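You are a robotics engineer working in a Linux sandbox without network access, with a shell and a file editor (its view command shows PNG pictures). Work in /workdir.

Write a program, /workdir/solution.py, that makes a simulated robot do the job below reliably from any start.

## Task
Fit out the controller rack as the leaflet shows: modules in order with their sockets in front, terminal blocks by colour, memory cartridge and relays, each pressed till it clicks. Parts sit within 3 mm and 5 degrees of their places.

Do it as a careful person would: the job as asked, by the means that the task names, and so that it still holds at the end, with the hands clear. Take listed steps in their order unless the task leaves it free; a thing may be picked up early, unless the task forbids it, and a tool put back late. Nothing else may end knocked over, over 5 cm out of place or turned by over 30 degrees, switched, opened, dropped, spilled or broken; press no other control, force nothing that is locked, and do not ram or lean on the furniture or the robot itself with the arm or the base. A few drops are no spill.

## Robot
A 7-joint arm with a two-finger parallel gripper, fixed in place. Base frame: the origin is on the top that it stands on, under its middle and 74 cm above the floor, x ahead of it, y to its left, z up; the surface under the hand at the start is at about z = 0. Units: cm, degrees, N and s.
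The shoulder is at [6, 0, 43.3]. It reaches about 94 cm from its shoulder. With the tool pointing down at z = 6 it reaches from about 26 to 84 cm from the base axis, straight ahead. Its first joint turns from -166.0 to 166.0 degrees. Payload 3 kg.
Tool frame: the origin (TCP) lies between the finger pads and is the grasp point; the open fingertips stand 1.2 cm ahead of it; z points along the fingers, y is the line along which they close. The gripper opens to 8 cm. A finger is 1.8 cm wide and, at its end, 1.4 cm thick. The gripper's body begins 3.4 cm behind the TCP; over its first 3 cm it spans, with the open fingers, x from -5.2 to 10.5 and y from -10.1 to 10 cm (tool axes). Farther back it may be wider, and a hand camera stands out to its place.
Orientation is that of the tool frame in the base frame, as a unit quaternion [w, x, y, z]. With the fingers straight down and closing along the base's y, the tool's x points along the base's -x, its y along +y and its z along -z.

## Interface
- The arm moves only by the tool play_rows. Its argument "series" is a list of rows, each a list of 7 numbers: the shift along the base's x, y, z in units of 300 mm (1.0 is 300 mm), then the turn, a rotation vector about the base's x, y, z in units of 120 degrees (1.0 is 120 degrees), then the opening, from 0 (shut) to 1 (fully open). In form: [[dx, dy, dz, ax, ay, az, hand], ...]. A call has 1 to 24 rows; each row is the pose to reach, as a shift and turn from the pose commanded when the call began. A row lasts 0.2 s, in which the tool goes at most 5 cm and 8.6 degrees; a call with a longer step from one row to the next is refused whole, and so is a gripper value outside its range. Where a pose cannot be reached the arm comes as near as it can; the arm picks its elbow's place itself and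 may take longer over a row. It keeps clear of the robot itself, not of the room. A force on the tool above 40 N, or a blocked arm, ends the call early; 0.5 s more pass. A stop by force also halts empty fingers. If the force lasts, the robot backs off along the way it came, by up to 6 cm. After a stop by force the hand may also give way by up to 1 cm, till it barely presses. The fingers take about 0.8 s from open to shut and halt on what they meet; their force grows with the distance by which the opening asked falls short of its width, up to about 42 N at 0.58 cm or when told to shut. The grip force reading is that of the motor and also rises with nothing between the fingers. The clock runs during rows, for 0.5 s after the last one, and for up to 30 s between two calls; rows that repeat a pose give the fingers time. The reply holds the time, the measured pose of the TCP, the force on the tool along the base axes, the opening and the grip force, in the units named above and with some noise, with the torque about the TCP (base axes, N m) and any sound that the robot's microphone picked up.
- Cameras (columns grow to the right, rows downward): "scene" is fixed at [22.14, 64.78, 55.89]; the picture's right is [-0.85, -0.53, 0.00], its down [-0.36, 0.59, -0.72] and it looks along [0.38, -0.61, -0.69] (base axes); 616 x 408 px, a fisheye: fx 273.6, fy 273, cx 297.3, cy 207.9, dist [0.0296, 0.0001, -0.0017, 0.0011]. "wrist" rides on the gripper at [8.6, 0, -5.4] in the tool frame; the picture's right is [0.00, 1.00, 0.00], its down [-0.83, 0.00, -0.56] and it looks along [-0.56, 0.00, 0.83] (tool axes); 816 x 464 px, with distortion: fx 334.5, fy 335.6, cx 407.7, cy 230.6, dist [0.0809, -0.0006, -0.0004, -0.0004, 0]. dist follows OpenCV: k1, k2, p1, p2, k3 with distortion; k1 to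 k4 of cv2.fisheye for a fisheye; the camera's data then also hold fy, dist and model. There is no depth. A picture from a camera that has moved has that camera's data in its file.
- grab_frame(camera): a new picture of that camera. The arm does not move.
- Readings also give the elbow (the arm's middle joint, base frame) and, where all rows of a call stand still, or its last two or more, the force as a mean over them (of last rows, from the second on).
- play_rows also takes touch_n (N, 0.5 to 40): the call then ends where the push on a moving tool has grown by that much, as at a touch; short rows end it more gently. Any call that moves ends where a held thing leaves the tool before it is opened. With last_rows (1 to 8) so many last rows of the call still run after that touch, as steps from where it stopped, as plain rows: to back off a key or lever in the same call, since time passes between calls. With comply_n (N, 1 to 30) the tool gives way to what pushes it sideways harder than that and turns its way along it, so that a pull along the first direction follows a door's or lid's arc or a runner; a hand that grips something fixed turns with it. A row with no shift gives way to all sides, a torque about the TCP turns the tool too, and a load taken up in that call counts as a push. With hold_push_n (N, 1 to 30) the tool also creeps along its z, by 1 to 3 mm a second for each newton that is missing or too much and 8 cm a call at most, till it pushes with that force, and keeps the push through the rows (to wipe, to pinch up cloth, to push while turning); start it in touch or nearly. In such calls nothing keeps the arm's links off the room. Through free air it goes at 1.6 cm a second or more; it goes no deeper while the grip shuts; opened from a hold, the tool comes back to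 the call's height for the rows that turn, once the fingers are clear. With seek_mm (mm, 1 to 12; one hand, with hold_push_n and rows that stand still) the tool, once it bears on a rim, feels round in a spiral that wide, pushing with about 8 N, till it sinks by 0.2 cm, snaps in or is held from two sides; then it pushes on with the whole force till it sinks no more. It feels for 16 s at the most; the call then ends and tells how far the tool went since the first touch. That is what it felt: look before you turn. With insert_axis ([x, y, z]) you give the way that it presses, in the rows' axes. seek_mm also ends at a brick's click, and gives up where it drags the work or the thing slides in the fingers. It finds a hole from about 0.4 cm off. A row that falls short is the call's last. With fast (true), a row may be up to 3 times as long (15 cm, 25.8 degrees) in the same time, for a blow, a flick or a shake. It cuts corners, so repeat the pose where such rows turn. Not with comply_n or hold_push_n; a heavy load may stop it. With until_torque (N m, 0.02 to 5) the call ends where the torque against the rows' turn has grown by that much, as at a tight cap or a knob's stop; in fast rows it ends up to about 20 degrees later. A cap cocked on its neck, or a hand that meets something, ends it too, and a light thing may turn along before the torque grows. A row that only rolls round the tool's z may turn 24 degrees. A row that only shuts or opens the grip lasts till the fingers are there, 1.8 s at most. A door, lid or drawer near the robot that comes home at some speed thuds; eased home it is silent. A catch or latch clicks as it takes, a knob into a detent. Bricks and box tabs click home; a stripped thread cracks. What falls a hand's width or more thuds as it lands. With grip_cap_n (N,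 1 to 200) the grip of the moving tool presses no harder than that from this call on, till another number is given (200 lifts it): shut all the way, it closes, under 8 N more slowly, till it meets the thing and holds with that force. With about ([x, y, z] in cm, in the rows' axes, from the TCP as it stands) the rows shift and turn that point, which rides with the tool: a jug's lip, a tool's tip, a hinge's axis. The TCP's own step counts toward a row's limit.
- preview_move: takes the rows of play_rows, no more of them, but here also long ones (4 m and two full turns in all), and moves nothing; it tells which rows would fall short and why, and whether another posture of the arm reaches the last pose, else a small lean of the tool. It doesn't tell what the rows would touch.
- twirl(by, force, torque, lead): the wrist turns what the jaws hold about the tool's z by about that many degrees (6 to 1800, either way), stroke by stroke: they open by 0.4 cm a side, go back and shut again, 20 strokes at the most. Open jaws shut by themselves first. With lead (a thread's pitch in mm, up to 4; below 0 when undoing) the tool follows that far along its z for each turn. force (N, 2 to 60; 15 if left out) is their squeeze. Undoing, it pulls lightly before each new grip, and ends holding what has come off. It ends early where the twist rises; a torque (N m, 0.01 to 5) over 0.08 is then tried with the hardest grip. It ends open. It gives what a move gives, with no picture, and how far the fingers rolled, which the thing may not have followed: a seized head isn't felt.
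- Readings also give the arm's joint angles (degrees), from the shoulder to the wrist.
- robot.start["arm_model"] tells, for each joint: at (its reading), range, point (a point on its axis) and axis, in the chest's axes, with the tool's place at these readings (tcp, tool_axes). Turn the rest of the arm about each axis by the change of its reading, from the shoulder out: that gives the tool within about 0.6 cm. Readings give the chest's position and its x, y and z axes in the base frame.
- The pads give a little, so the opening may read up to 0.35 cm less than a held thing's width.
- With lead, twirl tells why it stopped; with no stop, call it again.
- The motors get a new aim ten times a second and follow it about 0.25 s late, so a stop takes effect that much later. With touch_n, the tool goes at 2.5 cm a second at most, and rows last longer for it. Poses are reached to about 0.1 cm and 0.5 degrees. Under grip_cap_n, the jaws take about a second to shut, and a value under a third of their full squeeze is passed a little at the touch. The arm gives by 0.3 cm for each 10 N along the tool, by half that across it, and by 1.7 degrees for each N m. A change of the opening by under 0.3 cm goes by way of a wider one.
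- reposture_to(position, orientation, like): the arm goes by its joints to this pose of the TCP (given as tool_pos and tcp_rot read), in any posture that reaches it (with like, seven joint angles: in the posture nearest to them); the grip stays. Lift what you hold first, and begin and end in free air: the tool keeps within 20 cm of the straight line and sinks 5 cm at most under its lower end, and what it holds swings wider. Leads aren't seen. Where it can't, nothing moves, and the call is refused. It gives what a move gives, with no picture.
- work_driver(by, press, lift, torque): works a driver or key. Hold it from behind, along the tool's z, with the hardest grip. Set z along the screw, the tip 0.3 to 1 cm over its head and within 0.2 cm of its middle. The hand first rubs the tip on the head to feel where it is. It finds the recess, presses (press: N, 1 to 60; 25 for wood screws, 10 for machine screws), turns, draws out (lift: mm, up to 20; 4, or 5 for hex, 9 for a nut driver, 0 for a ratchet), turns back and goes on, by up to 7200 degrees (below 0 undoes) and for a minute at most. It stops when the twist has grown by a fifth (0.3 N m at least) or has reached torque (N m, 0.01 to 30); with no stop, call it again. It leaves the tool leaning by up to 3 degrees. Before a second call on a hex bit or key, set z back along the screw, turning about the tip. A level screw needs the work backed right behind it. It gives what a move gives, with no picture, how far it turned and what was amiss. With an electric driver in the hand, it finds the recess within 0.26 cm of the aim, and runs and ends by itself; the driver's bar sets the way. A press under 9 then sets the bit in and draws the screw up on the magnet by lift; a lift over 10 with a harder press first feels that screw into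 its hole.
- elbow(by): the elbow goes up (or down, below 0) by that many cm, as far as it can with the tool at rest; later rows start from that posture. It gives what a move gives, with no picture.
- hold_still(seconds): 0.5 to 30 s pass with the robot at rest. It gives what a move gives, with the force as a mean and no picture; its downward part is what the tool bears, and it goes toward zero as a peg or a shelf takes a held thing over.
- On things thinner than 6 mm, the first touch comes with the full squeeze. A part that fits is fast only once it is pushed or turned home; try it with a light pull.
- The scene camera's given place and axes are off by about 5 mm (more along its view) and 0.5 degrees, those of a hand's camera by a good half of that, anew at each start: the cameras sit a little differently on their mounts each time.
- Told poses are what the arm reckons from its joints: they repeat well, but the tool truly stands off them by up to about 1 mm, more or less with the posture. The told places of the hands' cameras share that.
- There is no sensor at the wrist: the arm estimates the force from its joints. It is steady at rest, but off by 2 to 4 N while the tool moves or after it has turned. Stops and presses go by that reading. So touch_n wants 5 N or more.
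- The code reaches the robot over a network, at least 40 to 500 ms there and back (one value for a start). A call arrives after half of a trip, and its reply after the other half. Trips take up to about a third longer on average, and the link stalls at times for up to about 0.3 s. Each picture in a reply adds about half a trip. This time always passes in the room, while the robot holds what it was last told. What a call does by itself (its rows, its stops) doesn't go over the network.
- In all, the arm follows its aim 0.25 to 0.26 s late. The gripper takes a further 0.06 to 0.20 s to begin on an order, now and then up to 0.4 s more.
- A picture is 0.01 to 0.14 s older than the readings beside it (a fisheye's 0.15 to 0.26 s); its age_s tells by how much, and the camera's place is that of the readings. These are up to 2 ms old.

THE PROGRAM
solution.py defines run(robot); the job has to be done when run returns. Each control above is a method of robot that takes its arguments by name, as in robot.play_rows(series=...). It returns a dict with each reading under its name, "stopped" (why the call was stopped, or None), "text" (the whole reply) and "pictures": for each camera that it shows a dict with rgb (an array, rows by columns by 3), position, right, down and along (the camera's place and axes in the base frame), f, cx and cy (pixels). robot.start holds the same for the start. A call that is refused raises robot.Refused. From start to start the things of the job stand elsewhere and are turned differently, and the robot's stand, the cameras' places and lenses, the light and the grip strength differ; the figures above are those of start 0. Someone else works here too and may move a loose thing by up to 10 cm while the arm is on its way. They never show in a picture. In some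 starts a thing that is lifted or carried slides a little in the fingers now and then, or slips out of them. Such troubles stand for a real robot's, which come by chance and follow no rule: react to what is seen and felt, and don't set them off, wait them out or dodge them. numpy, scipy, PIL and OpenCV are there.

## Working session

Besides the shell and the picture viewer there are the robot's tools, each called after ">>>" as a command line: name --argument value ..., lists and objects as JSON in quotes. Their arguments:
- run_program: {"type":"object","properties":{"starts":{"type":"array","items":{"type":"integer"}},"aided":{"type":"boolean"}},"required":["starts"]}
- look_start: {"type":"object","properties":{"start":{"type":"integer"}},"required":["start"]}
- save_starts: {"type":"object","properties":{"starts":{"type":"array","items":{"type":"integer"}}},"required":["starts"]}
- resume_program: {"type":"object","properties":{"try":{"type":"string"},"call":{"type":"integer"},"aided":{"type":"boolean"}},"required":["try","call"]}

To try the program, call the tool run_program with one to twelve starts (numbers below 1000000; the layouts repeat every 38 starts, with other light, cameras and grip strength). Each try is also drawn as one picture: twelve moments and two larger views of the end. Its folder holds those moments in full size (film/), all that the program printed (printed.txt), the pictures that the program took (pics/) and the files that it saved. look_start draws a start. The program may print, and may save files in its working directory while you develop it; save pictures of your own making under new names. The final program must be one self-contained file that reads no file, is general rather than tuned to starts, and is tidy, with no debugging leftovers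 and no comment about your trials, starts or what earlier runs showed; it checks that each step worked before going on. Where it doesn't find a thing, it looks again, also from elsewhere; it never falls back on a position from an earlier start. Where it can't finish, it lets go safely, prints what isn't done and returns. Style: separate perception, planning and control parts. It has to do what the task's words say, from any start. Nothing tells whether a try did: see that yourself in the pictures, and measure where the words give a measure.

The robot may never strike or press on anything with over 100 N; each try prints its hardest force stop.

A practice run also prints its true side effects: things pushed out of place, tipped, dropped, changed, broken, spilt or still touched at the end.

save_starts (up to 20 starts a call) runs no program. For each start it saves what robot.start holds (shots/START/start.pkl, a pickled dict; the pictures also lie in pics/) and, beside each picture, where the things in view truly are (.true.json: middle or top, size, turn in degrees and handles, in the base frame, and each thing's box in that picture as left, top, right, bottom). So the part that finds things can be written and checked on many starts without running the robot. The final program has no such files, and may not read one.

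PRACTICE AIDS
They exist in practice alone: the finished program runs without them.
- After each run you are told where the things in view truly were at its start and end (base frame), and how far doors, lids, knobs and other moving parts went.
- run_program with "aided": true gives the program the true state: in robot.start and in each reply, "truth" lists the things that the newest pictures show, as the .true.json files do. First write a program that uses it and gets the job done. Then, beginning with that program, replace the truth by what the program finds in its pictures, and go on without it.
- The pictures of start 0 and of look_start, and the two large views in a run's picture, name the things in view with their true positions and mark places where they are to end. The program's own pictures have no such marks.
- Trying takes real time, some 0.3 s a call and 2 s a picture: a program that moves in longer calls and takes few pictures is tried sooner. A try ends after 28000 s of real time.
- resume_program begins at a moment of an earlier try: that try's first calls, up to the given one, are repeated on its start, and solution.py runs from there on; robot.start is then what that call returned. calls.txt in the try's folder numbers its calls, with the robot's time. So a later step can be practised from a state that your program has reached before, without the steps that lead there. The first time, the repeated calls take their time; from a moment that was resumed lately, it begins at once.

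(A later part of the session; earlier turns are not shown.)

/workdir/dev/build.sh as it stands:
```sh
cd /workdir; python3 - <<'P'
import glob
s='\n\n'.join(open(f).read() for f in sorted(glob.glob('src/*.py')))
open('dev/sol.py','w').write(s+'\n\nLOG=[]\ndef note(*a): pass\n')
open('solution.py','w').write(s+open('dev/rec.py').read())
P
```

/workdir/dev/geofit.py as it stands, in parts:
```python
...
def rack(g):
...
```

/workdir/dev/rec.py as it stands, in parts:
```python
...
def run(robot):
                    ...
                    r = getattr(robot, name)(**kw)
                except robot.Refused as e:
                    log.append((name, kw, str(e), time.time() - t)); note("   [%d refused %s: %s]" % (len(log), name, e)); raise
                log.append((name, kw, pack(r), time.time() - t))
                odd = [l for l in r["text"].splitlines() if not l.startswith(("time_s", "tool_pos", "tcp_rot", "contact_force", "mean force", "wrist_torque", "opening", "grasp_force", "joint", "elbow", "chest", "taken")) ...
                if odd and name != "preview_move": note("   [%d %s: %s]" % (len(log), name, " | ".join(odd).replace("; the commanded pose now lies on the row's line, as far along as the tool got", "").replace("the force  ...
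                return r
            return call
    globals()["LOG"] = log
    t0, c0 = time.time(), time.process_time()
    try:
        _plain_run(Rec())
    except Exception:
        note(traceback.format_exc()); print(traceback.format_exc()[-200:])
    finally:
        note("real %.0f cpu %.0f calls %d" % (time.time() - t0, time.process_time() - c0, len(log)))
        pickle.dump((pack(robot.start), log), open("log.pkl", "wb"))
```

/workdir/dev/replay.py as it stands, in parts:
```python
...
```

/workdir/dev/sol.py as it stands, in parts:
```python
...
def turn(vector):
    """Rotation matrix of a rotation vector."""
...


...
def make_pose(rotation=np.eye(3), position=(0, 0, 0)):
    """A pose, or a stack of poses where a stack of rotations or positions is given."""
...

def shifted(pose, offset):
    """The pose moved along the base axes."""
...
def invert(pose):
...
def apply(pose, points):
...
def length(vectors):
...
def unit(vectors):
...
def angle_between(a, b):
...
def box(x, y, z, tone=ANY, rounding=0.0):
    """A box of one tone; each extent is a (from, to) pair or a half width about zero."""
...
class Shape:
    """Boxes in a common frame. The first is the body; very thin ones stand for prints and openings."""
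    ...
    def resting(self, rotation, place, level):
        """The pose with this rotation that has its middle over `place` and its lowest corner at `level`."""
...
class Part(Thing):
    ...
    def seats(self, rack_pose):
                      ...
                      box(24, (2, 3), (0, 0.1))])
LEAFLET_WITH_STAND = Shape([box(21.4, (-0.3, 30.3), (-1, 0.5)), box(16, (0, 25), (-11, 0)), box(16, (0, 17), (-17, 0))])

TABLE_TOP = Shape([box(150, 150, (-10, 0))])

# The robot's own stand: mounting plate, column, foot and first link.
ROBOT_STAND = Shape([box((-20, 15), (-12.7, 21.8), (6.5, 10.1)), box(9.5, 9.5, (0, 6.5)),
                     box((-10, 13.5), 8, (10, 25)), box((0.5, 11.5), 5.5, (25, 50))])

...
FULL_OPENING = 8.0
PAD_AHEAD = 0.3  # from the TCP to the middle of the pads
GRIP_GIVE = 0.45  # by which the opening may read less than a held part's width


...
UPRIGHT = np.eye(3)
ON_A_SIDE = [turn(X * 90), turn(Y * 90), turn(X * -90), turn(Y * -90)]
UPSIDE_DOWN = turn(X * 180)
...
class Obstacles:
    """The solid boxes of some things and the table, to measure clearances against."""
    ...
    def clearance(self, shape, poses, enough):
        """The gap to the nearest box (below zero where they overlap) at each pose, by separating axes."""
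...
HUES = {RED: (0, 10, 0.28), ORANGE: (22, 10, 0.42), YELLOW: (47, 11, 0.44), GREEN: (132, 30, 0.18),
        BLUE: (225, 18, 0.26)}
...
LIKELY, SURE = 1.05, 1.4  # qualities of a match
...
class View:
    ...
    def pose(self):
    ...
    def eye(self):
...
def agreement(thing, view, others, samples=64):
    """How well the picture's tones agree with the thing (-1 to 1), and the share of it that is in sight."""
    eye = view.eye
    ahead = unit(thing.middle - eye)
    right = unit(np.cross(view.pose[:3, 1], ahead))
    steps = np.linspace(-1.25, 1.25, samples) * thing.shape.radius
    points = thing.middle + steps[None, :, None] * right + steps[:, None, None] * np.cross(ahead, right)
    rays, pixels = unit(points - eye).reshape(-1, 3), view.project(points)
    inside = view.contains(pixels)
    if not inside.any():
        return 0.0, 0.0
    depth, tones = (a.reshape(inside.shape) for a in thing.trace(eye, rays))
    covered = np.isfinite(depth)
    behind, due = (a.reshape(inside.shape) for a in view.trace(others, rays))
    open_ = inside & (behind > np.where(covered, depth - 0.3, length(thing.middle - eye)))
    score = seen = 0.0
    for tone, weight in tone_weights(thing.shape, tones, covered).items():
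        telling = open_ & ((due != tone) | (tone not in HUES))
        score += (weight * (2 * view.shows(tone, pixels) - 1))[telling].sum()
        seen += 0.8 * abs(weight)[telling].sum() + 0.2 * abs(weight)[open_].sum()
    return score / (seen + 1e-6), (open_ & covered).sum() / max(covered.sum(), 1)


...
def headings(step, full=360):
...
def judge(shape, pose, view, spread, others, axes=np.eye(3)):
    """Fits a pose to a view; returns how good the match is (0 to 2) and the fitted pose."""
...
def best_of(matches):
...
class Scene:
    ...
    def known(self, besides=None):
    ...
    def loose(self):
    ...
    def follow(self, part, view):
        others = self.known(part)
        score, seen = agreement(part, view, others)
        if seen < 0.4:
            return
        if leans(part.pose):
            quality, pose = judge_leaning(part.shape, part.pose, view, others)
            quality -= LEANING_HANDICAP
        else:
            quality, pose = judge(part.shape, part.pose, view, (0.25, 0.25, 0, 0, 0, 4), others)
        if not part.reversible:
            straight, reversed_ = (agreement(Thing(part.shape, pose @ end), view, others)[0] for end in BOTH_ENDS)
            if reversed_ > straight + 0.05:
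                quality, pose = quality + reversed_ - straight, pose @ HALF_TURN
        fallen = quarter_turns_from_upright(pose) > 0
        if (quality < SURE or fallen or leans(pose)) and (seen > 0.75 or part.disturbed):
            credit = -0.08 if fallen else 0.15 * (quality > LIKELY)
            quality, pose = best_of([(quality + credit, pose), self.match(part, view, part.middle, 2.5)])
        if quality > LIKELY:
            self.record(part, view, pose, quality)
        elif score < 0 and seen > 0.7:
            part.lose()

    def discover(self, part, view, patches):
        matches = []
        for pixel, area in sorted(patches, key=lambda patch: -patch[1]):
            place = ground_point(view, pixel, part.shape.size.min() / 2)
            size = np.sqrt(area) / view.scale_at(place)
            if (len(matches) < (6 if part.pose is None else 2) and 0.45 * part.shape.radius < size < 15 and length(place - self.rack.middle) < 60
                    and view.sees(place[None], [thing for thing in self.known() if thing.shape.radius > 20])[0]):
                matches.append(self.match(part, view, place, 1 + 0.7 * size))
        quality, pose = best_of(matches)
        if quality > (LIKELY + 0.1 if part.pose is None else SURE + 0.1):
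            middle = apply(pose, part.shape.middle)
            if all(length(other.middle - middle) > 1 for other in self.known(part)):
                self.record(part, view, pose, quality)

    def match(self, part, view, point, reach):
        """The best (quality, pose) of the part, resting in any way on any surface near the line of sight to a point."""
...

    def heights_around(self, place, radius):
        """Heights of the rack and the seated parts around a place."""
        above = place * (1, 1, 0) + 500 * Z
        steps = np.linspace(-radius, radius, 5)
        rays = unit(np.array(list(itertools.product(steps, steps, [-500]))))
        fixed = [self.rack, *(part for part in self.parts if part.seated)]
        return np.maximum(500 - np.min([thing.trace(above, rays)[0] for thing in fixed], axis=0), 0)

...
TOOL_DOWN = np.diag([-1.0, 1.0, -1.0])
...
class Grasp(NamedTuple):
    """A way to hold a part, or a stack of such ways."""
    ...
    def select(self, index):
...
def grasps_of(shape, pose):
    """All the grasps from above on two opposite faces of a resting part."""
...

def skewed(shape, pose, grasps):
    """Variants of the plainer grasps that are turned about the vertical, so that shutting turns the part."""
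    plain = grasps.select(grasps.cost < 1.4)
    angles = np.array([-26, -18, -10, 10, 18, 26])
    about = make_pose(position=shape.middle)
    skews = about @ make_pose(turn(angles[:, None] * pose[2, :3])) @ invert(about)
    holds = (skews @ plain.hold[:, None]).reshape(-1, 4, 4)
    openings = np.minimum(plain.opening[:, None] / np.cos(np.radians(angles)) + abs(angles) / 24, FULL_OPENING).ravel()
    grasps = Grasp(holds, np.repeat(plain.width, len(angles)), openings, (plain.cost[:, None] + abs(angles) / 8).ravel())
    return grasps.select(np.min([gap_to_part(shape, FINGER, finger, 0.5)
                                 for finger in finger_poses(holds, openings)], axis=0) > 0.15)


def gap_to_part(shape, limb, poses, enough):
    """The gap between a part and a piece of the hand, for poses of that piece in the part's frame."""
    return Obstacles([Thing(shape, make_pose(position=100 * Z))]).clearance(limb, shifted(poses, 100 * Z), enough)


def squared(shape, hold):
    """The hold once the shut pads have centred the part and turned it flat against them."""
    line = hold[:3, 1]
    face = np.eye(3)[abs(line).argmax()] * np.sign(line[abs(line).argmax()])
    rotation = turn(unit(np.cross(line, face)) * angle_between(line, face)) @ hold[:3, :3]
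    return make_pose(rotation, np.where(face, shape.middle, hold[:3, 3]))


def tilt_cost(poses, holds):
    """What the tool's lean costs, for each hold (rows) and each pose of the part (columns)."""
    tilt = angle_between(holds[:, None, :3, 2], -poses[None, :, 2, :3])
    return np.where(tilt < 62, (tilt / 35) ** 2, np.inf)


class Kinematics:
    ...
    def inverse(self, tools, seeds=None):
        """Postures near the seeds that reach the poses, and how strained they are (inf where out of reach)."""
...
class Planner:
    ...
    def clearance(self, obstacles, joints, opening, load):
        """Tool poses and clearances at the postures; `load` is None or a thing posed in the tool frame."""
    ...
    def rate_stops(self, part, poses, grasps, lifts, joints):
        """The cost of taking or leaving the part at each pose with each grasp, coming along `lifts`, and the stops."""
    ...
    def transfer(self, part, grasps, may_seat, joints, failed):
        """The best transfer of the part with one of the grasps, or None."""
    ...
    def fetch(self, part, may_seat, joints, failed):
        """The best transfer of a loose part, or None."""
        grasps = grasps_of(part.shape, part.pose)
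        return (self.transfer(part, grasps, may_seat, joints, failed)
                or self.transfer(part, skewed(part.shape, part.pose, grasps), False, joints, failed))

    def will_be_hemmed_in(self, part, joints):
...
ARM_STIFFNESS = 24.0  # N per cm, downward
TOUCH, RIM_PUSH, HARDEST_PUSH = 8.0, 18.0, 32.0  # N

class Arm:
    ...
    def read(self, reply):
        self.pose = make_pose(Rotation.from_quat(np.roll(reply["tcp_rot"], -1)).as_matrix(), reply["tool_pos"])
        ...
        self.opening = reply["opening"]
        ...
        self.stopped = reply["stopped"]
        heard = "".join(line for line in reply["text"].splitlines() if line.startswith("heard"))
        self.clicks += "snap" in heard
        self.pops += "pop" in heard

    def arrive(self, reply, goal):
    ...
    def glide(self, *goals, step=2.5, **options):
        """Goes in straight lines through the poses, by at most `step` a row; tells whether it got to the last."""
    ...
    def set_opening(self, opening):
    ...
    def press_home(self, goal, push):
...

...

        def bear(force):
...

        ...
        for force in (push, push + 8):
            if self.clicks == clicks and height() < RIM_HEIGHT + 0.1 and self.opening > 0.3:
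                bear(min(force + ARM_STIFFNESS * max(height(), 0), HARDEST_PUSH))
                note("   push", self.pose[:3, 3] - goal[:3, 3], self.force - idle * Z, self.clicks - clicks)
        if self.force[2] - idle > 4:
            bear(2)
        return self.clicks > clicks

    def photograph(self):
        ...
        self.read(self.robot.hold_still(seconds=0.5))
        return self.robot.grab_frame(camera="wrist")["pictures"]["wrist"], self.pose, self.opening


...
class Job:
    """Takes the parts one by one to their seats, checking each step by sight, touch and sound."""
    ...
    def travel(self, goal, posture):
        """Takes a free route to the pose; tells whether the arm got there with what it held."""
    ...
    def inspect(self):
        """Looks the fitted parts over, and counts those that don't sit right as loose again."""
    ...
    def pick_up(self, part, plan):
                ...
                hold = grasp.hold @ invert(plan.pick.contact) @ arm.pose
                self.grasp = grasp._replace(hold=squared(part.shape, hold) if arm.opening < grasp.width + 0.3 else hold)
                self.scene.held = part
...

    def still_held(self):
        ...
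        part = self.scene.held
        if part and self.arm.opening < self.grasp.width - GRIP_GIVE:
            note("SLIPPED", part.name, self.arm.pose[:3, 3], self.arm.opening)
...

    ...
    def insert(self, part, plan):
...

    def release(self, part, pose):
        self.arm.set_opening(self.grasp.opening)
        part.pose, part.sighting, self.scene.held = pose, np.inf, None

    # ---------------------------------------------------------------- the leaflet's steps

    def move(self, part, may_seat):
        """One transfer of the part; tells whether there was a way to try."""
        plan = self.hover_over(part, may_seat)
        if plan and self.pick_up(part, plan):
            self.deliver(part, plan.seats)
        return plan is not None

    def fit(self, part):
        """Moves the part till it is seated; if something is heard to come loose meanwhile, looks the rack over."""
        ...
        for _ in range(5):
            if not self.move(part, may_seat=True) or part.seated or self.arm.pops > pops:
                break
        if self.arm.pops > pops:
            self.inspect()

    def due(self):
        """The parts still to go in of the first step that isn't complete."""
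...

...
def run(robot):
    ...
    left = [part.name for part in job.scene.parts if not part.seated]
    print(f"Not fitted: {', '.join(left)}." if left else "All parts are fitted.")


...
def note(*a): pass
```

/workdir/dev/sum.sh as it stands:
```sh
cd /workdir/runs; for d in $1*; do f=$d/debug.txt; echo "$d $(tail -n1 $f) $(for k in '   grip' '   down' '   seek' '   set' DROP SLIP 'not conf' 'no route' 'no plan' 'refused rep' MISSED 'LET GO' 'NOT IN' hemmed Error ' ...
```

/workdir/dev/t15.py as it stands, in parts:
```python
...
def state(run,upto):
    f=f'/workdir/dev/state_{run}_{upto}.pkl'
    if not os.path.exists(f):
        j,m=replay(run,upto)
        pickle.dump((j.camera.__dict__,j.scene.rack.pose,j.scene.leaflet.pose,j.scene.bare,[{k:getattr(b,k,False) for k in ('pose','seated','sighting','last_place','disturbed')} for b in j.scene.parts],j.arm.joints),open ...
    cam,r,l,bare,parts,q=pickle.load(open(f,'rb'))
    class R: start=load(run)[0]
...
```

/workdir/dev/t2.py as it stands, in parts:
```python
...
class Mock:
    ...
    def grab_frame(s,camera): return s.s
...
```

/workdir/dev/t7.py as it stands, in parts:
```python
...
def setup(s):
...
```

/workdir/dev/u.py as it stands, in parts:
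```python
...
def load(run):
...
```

View /workdir/v/a.png

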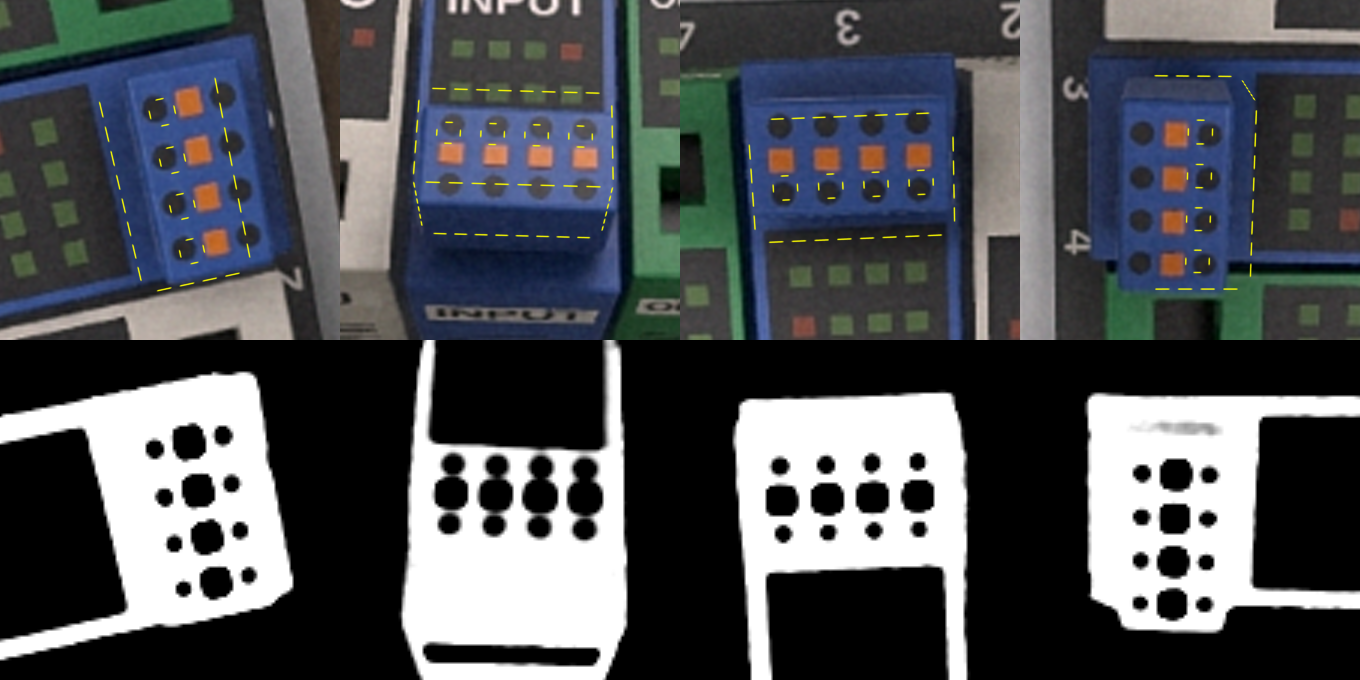

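```bash
cd /workdir && cat > dev/ed.py <<'E'
def sub(f,a,b):
    f={'M':'a_models','P':'b_perception','L':'c_planning','C':'d_control','J':'e_job'}[f]; f=f'/workdir/src/{f}.py'
    s=open(f).read(); assert s.count(a)==1,(f,a,s.count(a)); open(f,'w').write(s.replace(a,b))
def between(f,a,b,new):
    g={'M':'a_models','P':'b_perception','L':'c_planning','C':'d_control','J':'e_job'}[f]; g=f'/workdir/src/{g}.py'
    s=open(g).read(); assert s.count(a)==1,(a,s.count(a)); i=s.index(a); k=s.index(b,i); open(g,'w').write(s[:i]+new+s[k:])
E
python3 - <<'E'
import sys;sys.path.insert(0,'dev')
from ed import *
sub('P','''        telling = open_ & ((due != tone) | (tone not in HUES))
''','''        telling = open_ & (covered | (due != tone) | (tone not in HUES))
''')
sub('P','''0.8 * abs(weight)[telling].sum() + 0.2 * abs(weight)[open_].sum()''','abs(weight)[telling].sum()')
sub('P','''            quality, pose = best_of([(quality + credit, pose), self.match(part, view, part.middle, 2.5)])
''','''            quality, pose = best_of([(quality + credit, pose), self.match(part, view, part.middle, 2.5),
                                     *self.matches_in_socket(part, view)])
''')
sub('P','''        quality, pose = best_of(matches)
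        if quality > (LIKELY + 0.1 if''','''        quality, pose = best_of(matches + self.matches_in_socket(part, view))
        if quality > (LIKELY + 0.1 if''')
sub('P','''    def heights_around(self''','''    def matches_in_socket(self, part, view):
        """The good (quality, pose) pairs of the part as if it had fallen loosely into its own socket."""
        seat = shifted(part.seats(self.rack.pose)[0], 0.15 * Z)
        matches = [judge(part.shape, seat @ make_pose(turn(lean)), view, (0.05, 0.05, 0.2, 3, 3, 2), self.known(part))
                   for lean in (0 * X, 9 * X, -9 * X, 7 * Y, -7 * Y) if part.disturbed]
        return [(quality + 0.1, pose) for quality, pose in matches if quality > SURE]

    def heights_around(self''')

sub('M','''LEAFLET_WITH_STAND = Shape([box(21.4, (-0.3, 30.3), (-1, 0.5)), box(16, (0, 25), (-11, 0)), box(16, (0, 17), (-17, 0))])
''','''LEAFLET_WITH_STAND = Shape([box(21.3, (-0.1, 5), (-1, 0.2)), box(21.4, (5, 30.3), (-1, 0.5)),
                            box(16, (0, 25), (-11, 0)), box(16, (0, 17), (-17, 0))])
''')
sub('M','''# The robot's own stand: mounting plate, column, foot and first link.
ROBOT_STAND = Shape([box((-20, 15), (-12.7, 21.8), (6.5, 10.1)), box(9.5, 9.5, (0, 6.5)),
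                     box((-10, 13.5), 8, (10, 25)), box((0.5, 11.5), 5.5, (25, 50))])''','''# The robot's own stand: mounting plate, column, foot, first link and mast.
ROBOT_STAND = Shape([box((-20, 15), (-12.7, 21.8), (6.5, 10.1)), box(9.5, 9.5, (0, 6.5)), box((-10, 13.5), 8, (10, 25)),
                     box((0.5, 11.5), 5.5, (25, 50)), box((-19, -12), (13, 20), (10, 100))])''')

between('L','def skewed(','def gap_to_part(','''def rough_grasps(shape, pose):
    """Grasps across the part at any heading, which count on the shutting pads to turn it flat against them."""
    centre = apply(pose, shape.centres[0])
    corners = apply(pose, shape.corners) - centre
    choices = itertools.product(range(0, 360, 12), range(-48, 49, 12), (-1, 0, 1), (0, 0.6, 1.2))
    yaw, tilt, aside, up = np.array(list(choices)).T[..., None]
    level = turn(yaw * Z) @ TOOL_DOWN
    rotations, lines = level @ turn(tilt * Y), level[:, :, 1]
    low, high = (lines @ corners.T).min(1), (lines @ corners.T).max(1)
    pads = (centre + lines * (low + high)[:, None] / 2 + aside * 0.3 * shape.radius * level[:, :, 0]
            + (corners[:, 2].max() - 1.1 + up) * Z)
    skew = np.degrees(np.arccos(abs(lines @ pose[:3, :3]).max(1).clip(0, 1)))
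    grasps = Grasp(invert(pose) @ make_pose(rotations, pads - PAD_AHEAD * rotations[:, :, 2]),
                   np.full(len(lines), shape.size.min()), high - low + 0.6,
                   skew / 6 + 3 * abs(aside[:, 0]) + 2 * up[:, 0] ** 2)
    return grasps.select(grasps.opening < FULL_OPENING)


''')
between('L','def squared(','def tilt_cost(','''def squared(shape, hold, opening):
    """The hold once the pads have centred the part and turned it flat against them, if their opening fits that."""
    line = hold[:3, 1]
    fitting = abs(line) * (abs(shape.size - opening - 0.1) < 0.35)
    if fitting.max() < 0.5:
        return hold
    face = np.eye(3)[fitting.argmax()] * np.sign(line[fitting.argmax()])
    rotation = turn(unit(np.cross(line, face)) * angle_between(line, face)) @ hold[:3, :3]
    return make_pose(rotation, np.where(face, shape.middle, hold[:3, 3]))


''')
sub('L','''        grasps = grasps_of(part.shape, part.pose)
        return (self.transfer(part, grasps, may_seat, joints, failed)
                or self.transfer(part, skewed(part.shape, part.pose, grasps), False, joints, failed))
''','''        return (self.transfer(part, grasps_of(part.shape, part.pose), may_seat, joints, failed)
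                or self.transfer(part, rough_grasps(part.shape, part.pose), False, joints, failed))

    def fingertip_stop(self, part, joints):
        """Where the shut fingertips bear on the top of a part in its seat, clear of a module's socket, or None."""
        tip = np.array([0, 0 if part.reversible else 1.2, part.shape.size[2]])
        rotations = np.array([heading @ TOOL_DOWN @ turn(tilt * Y) for tilt in (0, -15, 15) for heading in headings(30)])
        nothing = np.zeros(len(rotations))
        shut = Grasp(make_pose(rotations, tip - TIP_AHEAD * rotations[:, :, 2]), nothing, nothing, nothing)
        cost, stops = self.rate_stops(part, part.pose, shut, np.tile(3 * Z, (len(rotations), 1)), joints)
        cost += tilt_cost(part.pose[None], shut.hold)[:, 0]
        return stops[cost.argmin()] if np.isfinite(cost.min()) else None
''')
sub('M','''PAD_AHEAD = 0.3  # from the TCP to the middle of the pads
GRIP_GIVE = 0.45  # by which the opening may read less than a held part's width
''','''PAD_AHEAD, TIP_AHEAD = 0.3, 1.2  # from the TCP to the middle of the pads and to the fingertips
GRIP_GIVE = 0.45  # by which the opening may read less than a held part's width
EMPTY_OPENING = 0.4  # below this, nothing is between the fingers
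''')

sub('C','''        heard = "".join(line for line in reply["text"].splitlines() if line.startswith("heard"))
        self.clicks += "snap" in heard
        self.pops += "pop" in heard
''','''        self.listen(reply)

    def listen(self, reply):
        heard = "".join(line for line in reply["text"].splitlines() if line.startswith("heard"))
        self.clicks += heard.count("snap")
        self.pops += heard.count("pop")
''')
sub('C','self.opening > 0.3:','self.opening > EMPTY_OPENING:')
sub('C','''        if self.force[2] - idle > 4:
            bear(2)
''','''        if self.clicks > clicks:
            bear(PARTING_PUSH)
''')
sub('C','''        return self.robot.grab_frame(camera="wrist")["pictures"]["wrist"], self.pose, self.opening''','''        reply = self.robot.grab_frame(camera="wrist")
        self.listen(reply)
        return reply["pictures"]["wrist"], self.pose, self.opening''')
sub('C','TOUCH, RIM_PUSH, HARDEST_PUSH = 8.0, 18.0, 32.0','PARTING_PUSH, TOUCH, RIM_PUSH, HARDEST_PUSH = 6.0, 8.0, 18.0, 32.0')

sub('J','''hold=squared(part.shape, hold) if arm.opening < grasp.width + 0.3 else hold)''','hold=squared(part.shape, hold, arm.opening), width=arm.opening)')
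sub('J','self.arm.opening < self.grasp.width - GRIP_GIVE:','self.arm.opening < EMPTY_OPENING:')
sub('J','''    def release(self, part, pose):
        self.arm.set_opening(self.grasp.opening)
        part.pose, part.sighting, self.scene.held = pose, np.inf, None
''','''    def release(self, part, pose):
        self.arm.set_opening(self.grasp.opening)
        part.pose, part.sighting, self.scene.held = pose, np.inf, None

    def press_on(self, part):
        """Presses with the shut fingertips on a part that sits in its seat."""
        arm, stop = self.arm, self.planner.fingertip_stop(part, self.arm.joints)
        arm.set_opening(0)
        if stop and self.travel(stop.hover, stop.posture):
            arm.glide(shifted(stop.contact, -part.push / ARM_STIFFNESS * Z), step=0.25, touch_n=part.push)
            note("   PRESS", part.name, arm.pose[:3, 3] - stop.contact[:3, 3], arm.force)
            arm.glide(stop.hover)
''')
between('J','    def fit(self, part):','    def due(self):','''    def unlatched(self):
        """How many of the parts in their seats were heard to come loose since they clicked."""
        return sum(part.seated for part in self.scene.parts) - (self.arm.clicks - self.arm.pops)

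    def fit(self, part):
        """Moves the part till it is seated; if something is heard to come loose meanwhile, makes it fast again."""
        self.failed, pops = [], self.arm.pops
        for _ in range(5):
            if not self.move(part, may_seat=True) or part.seated or self.unlatched() > 0 and self.arm.pops > pops:
                break
        if self.unlatched() > 0 and self.arm.pops > pops:
            self.inspect()
            for other in sorted(self.scene.parts, key=lambda other: length(other.seat - part.seat)):
                if other.seated and self.unlatched() > 0:
                    self.press_on(other)

''')
sub('J','''    print(f"Not fitted: {', '.join(left)}." if left else "All parts are fitted.")''','''    if left:
        print(f"Not fitted: {', '.join(left)}.")
    elif job.unlatched() > 0:
        print("All parts are in place, but one came loose and was not heard to click again.")
    else:
        print("All parts are fitted.")''')
E
sh dev/build.sh
cat > dev/t18.py <<'E'
from t15 import *
from sol import *
import time
for run,c in (('018_start45',376),('018_start50',370)):
    j=state(run,c); p=j.scene.parts[9]; t0=time.time()
    for g in (grasps_of(p.shape,p.pose),rough_grasps(p.shape,p.pose)):
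        t=j.planner.transfer(p,g,False,j.arm.joints,[])
        print(run,len(g.cost),'%.1fs'%(time.time()-t0),t and (round(t.cost,1),t.grasp.cost,t.grasp.hold[:3,3],t.grasp.hold[:3,1],angle_between(t.pick.contact[:3,2],-Z),t.grasp.opening,t.target[2,:3]))
E
python3 dev/t18.py
```

```text
018_start45 1440 0.6s (np.float64(21.7), np.float64(5.5), array([0.828, 0.   , 3.101]), array([ 0., -1., -0.]), np.float64(13.569099591226138), np.float64(2.2), array([0.105, 0.   , 0.995]))
018_start45 2430 1.0s (np.float64(17.7), np.float64(3.621812677063469), array([ 1.092, -0.029,  3.192]), array([-0.07 , -0.997,  0.032]), np.float64(11.999999999999957), np.float64(2.01574946585336), array([0.105, 0.   , 0.995]))
018_start50 1080 0.5s None
018_start50 2430 1.4s (np.float64(39.0), np.float64(9.417390603163314), array([0.06 , 0.993, 1.538]), array([ 0.632, -0.   , -0.775]), np.float64(12.000000000000231), np.float64(3.867811700309036), array([0., 1., 0.]))
```

```bash
cd /workdir && python3 - <<'E'
import sys;sys.path.insert(0,'dev')
from ed import *
sub('J','part.seated or self.unlatched() > 0 and self.arm.pops > pops:','part.seated or self.arm.pops > pops:')
sub('J','        if self.unlatched() > 0 and self.arm.pops > pops:','        if self.arm.pops > pops:')
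E
sh dev/build.sh
cat > dev/t19.py <<'E'
# share of awkward resting poses with no plan
from t7 import *
rg=np.random.default_rng(int(sys.argv[1]));n=0;bad=0
for it in range(int(sys.argv[2])):
    s=int(rg.integers(38)); j=setup(s); sc=j.scene; k=int(rg.integers(12)); p=sc.parts[k]
    for o in sc.parts[:k]: o.pose=o.seats(sc.rack.pose)[0]; o.seated=True
    ob=Obstacles(sc.known(p)); ob.centres[-1,2]-=5
    while True:
        R=turn(Z*rg.uniform(0,360))@[UPRIGHT,*ON_A_SIDE,UPSIDE_DOWN][rg.integers(6)]
        place=apply(sc.rack.pose,(rg.uniform(-20,20),rg.uniform(-14,26),0))
        h=sc.heights_around(place,0.3).min(); pose=p.shape.resting(R,place,h)
        c=ob.clearance(p.shape,shifted(pose,0.03*Z)[None],2)[0]
        if 0<c<1 and apply(invert(sc.leaflet.pose),place)[2]>0: break
    p.pose=pose; q=j.kinematics.inverse(make_pose(TOOL_DOWN,sc.rack.pose[:3,3]+20*Z)[None])[0][0]
    t0=time.time(); a=j.planner.transfer(p,grasps_of(p.shape,pose),True,q,[]); b=a or j.planner.transfer(p,rough_grasps(p.shape,pose),False,q,[])
    n+=1
    if not a:
        bad+=not b
        near=min(sc.known(p),key=lambda o:9 if o is sc.rack else gap_to_part(o.shape,p.shape,(invert(o.pose)@pose)[None],9)[0])
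        print(s,p.name,apply(invert(sc.rack.pose),p.middle).round(1),pose[2,:3].round(),getattr(near,'name','leaf' if near is sc.leaflet else '-'),'rough %.0f'%b.grasp.cost if b else 'NONE','%.0fs'%(time.time()-t0),flush=True)
print(n,bad)
E
(python3 dev/t19.py 1 100 > /tmp/a.txt & python3 dev/t19.py 2 100 > /tmp/b.txt; wait); cat /tmp/a.txt /tmp/b.txt
```

```text
22 yellow terminal block [-5.4  6.7  1.2] [ 0.  0. -1.] processor module rough 4 2s
21 yellow terminal block [-0.7 16.1  1.3] [0. 0. 1.] relay K1 NONE 2s
20 yellow terminal block [-7.3  8.4  1.2] [ 0.  0. -1.] memory cartridge rough 5 2s
28 green terminal block [-5.1 13.1  1.3] [0. 0. 1.] memory cartridge rough 6 2s
7 memory cartridge [-1.9 -7.2  1.1] [1. 0. 0.] input module rough 4 2s
26 yellow terminal block [-7.5 14.3  1.3] [0. 0. 1.] memory cartridge rough 9 2s
27 green terminal block [ 3.6 -3.8  2.6] [ 0.  0. -1.] safety module rough 4 1s
100 1
24 yellow terminal block [-3.7  6.7  1.2] [ 0.  0. -1.] memory cartridge rough 6 2s
11 blue terminal block [ 8.  14.1  0.8] [0. 1. 0.] leaf rough 5 2s
29 green terminal block [-19.8  19.8   1.3] [0. 0. 1.] leaf rough 7 2s
2 blue terminal block [ 6.7 -0.3  2.7] [ 0. -1.  0.] safety module rough 7 2s
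0 relay K1 [ 6.7 16.6  1.1] [-1.  0.  0.] relay K2 rough 5 1s
37 relay K2 [-4.  21.   2.1] [0. 0. 1.] leaf rough 5 1s
31 red terminal block [0.7 8.1 0.8] [0. 1. 0.] relay K1 NONE 2s
29 green terminal block [-1.3 12.7  1.4] [1. 0. 0.] memory cartridge rough 5 1s
26 memory cartridge [-0.2  7.   0.6] [ 0. -1.  0.] output module rough 9 2s
11 memory cartridge [-0.5 11.4  1.3] [ 0.  0. -1.] relay K2 rough 4 2s
35 yellow terminal block [9.6 6.9 1.2] [ 0.  0. -1.] relay K2 rough 7 2s
100 1
```

```bash
cd /workdir && python3 - <<'E'
import sys;sys.path.insert(0,'dev')
from ed import *
sub('J','''            if not self.move(part, may_seat=True) or part.seated or self.arm.pops > pops:
                break
''','''            tried = self.move(part, may_seat=True) or self.make_room(part)
            if not tried or part.seated or self.arm.pops > pops:
                break
''')
sub('J','''    def unlatched(self):''','''    def make_room(self, part):
        """Sets aside the loose part that stands nearest to one that can't be got at; tells whether there is one."""
        if part.pose is None:
            return False
        gaps = {other: length(other.middle - part.middle) for other in self.scene.loose()
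                if other is not part and other.pose is not None}
        return min(gaps.values(), default=np.inf) < 8 and self.move(min(gaps, key=gaps.get), may_seat=False)

    def unlatched(self):''')
s=open('dev/rec.py').read()
s=s.replace('''    globals()["LOG"] = log
''','''    globals()["LOG"] = log
    states, plain_look = {}, Job.look
    def look(j):
        v = plain_look(j)
        states[len(log)] = (dict(j.camera.__dict__), j.scene.rack.pose, j.scene.leaflet.pose, j.scene.bare.copy(), [{k: getattr(b, k) for k in ('pose', 'seated', 'sighting', 'last_place', 'disturbed')} for b in j.scene.parts], j.arm.joints)
        return v
    Job.look = look
''').replace('''open("log.pkl", "wb"))
''','''open("log.pkl", "wb"))
        pickle.dump(states, open("states.pkl", "wb"))
''')
open('dev/rec.py','w').write(s)
s=open('dev/t15.py').read()
s=s.replace("    if not os.path.exists(f):","    g=f'/workdir/runs/{run}/states.pkl'\n    if not os.path.exists(f) and not os.path.exists(g):").replace("q=pickle.load(open(f,'rb'))","q=pickle.load(open(g,'rb'))[upto] if os.path.exists(g) else pickle.load(open(f,'rb'))")
open('dev/t15.py','w').write(s)
E
sed -i "s/hemmed Error/hemmed PRESS Error/" dev/sum.sh; sh dev/build.sh; python3 dev/t7.py 8 27 33
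```

```text
8 6s saf:S9x/t8 mem:S9x/t0 rel:8y/t8
27 6s mem:S11x/t16 rel:8y/t0 rel:8x/t16
33 4s 
```

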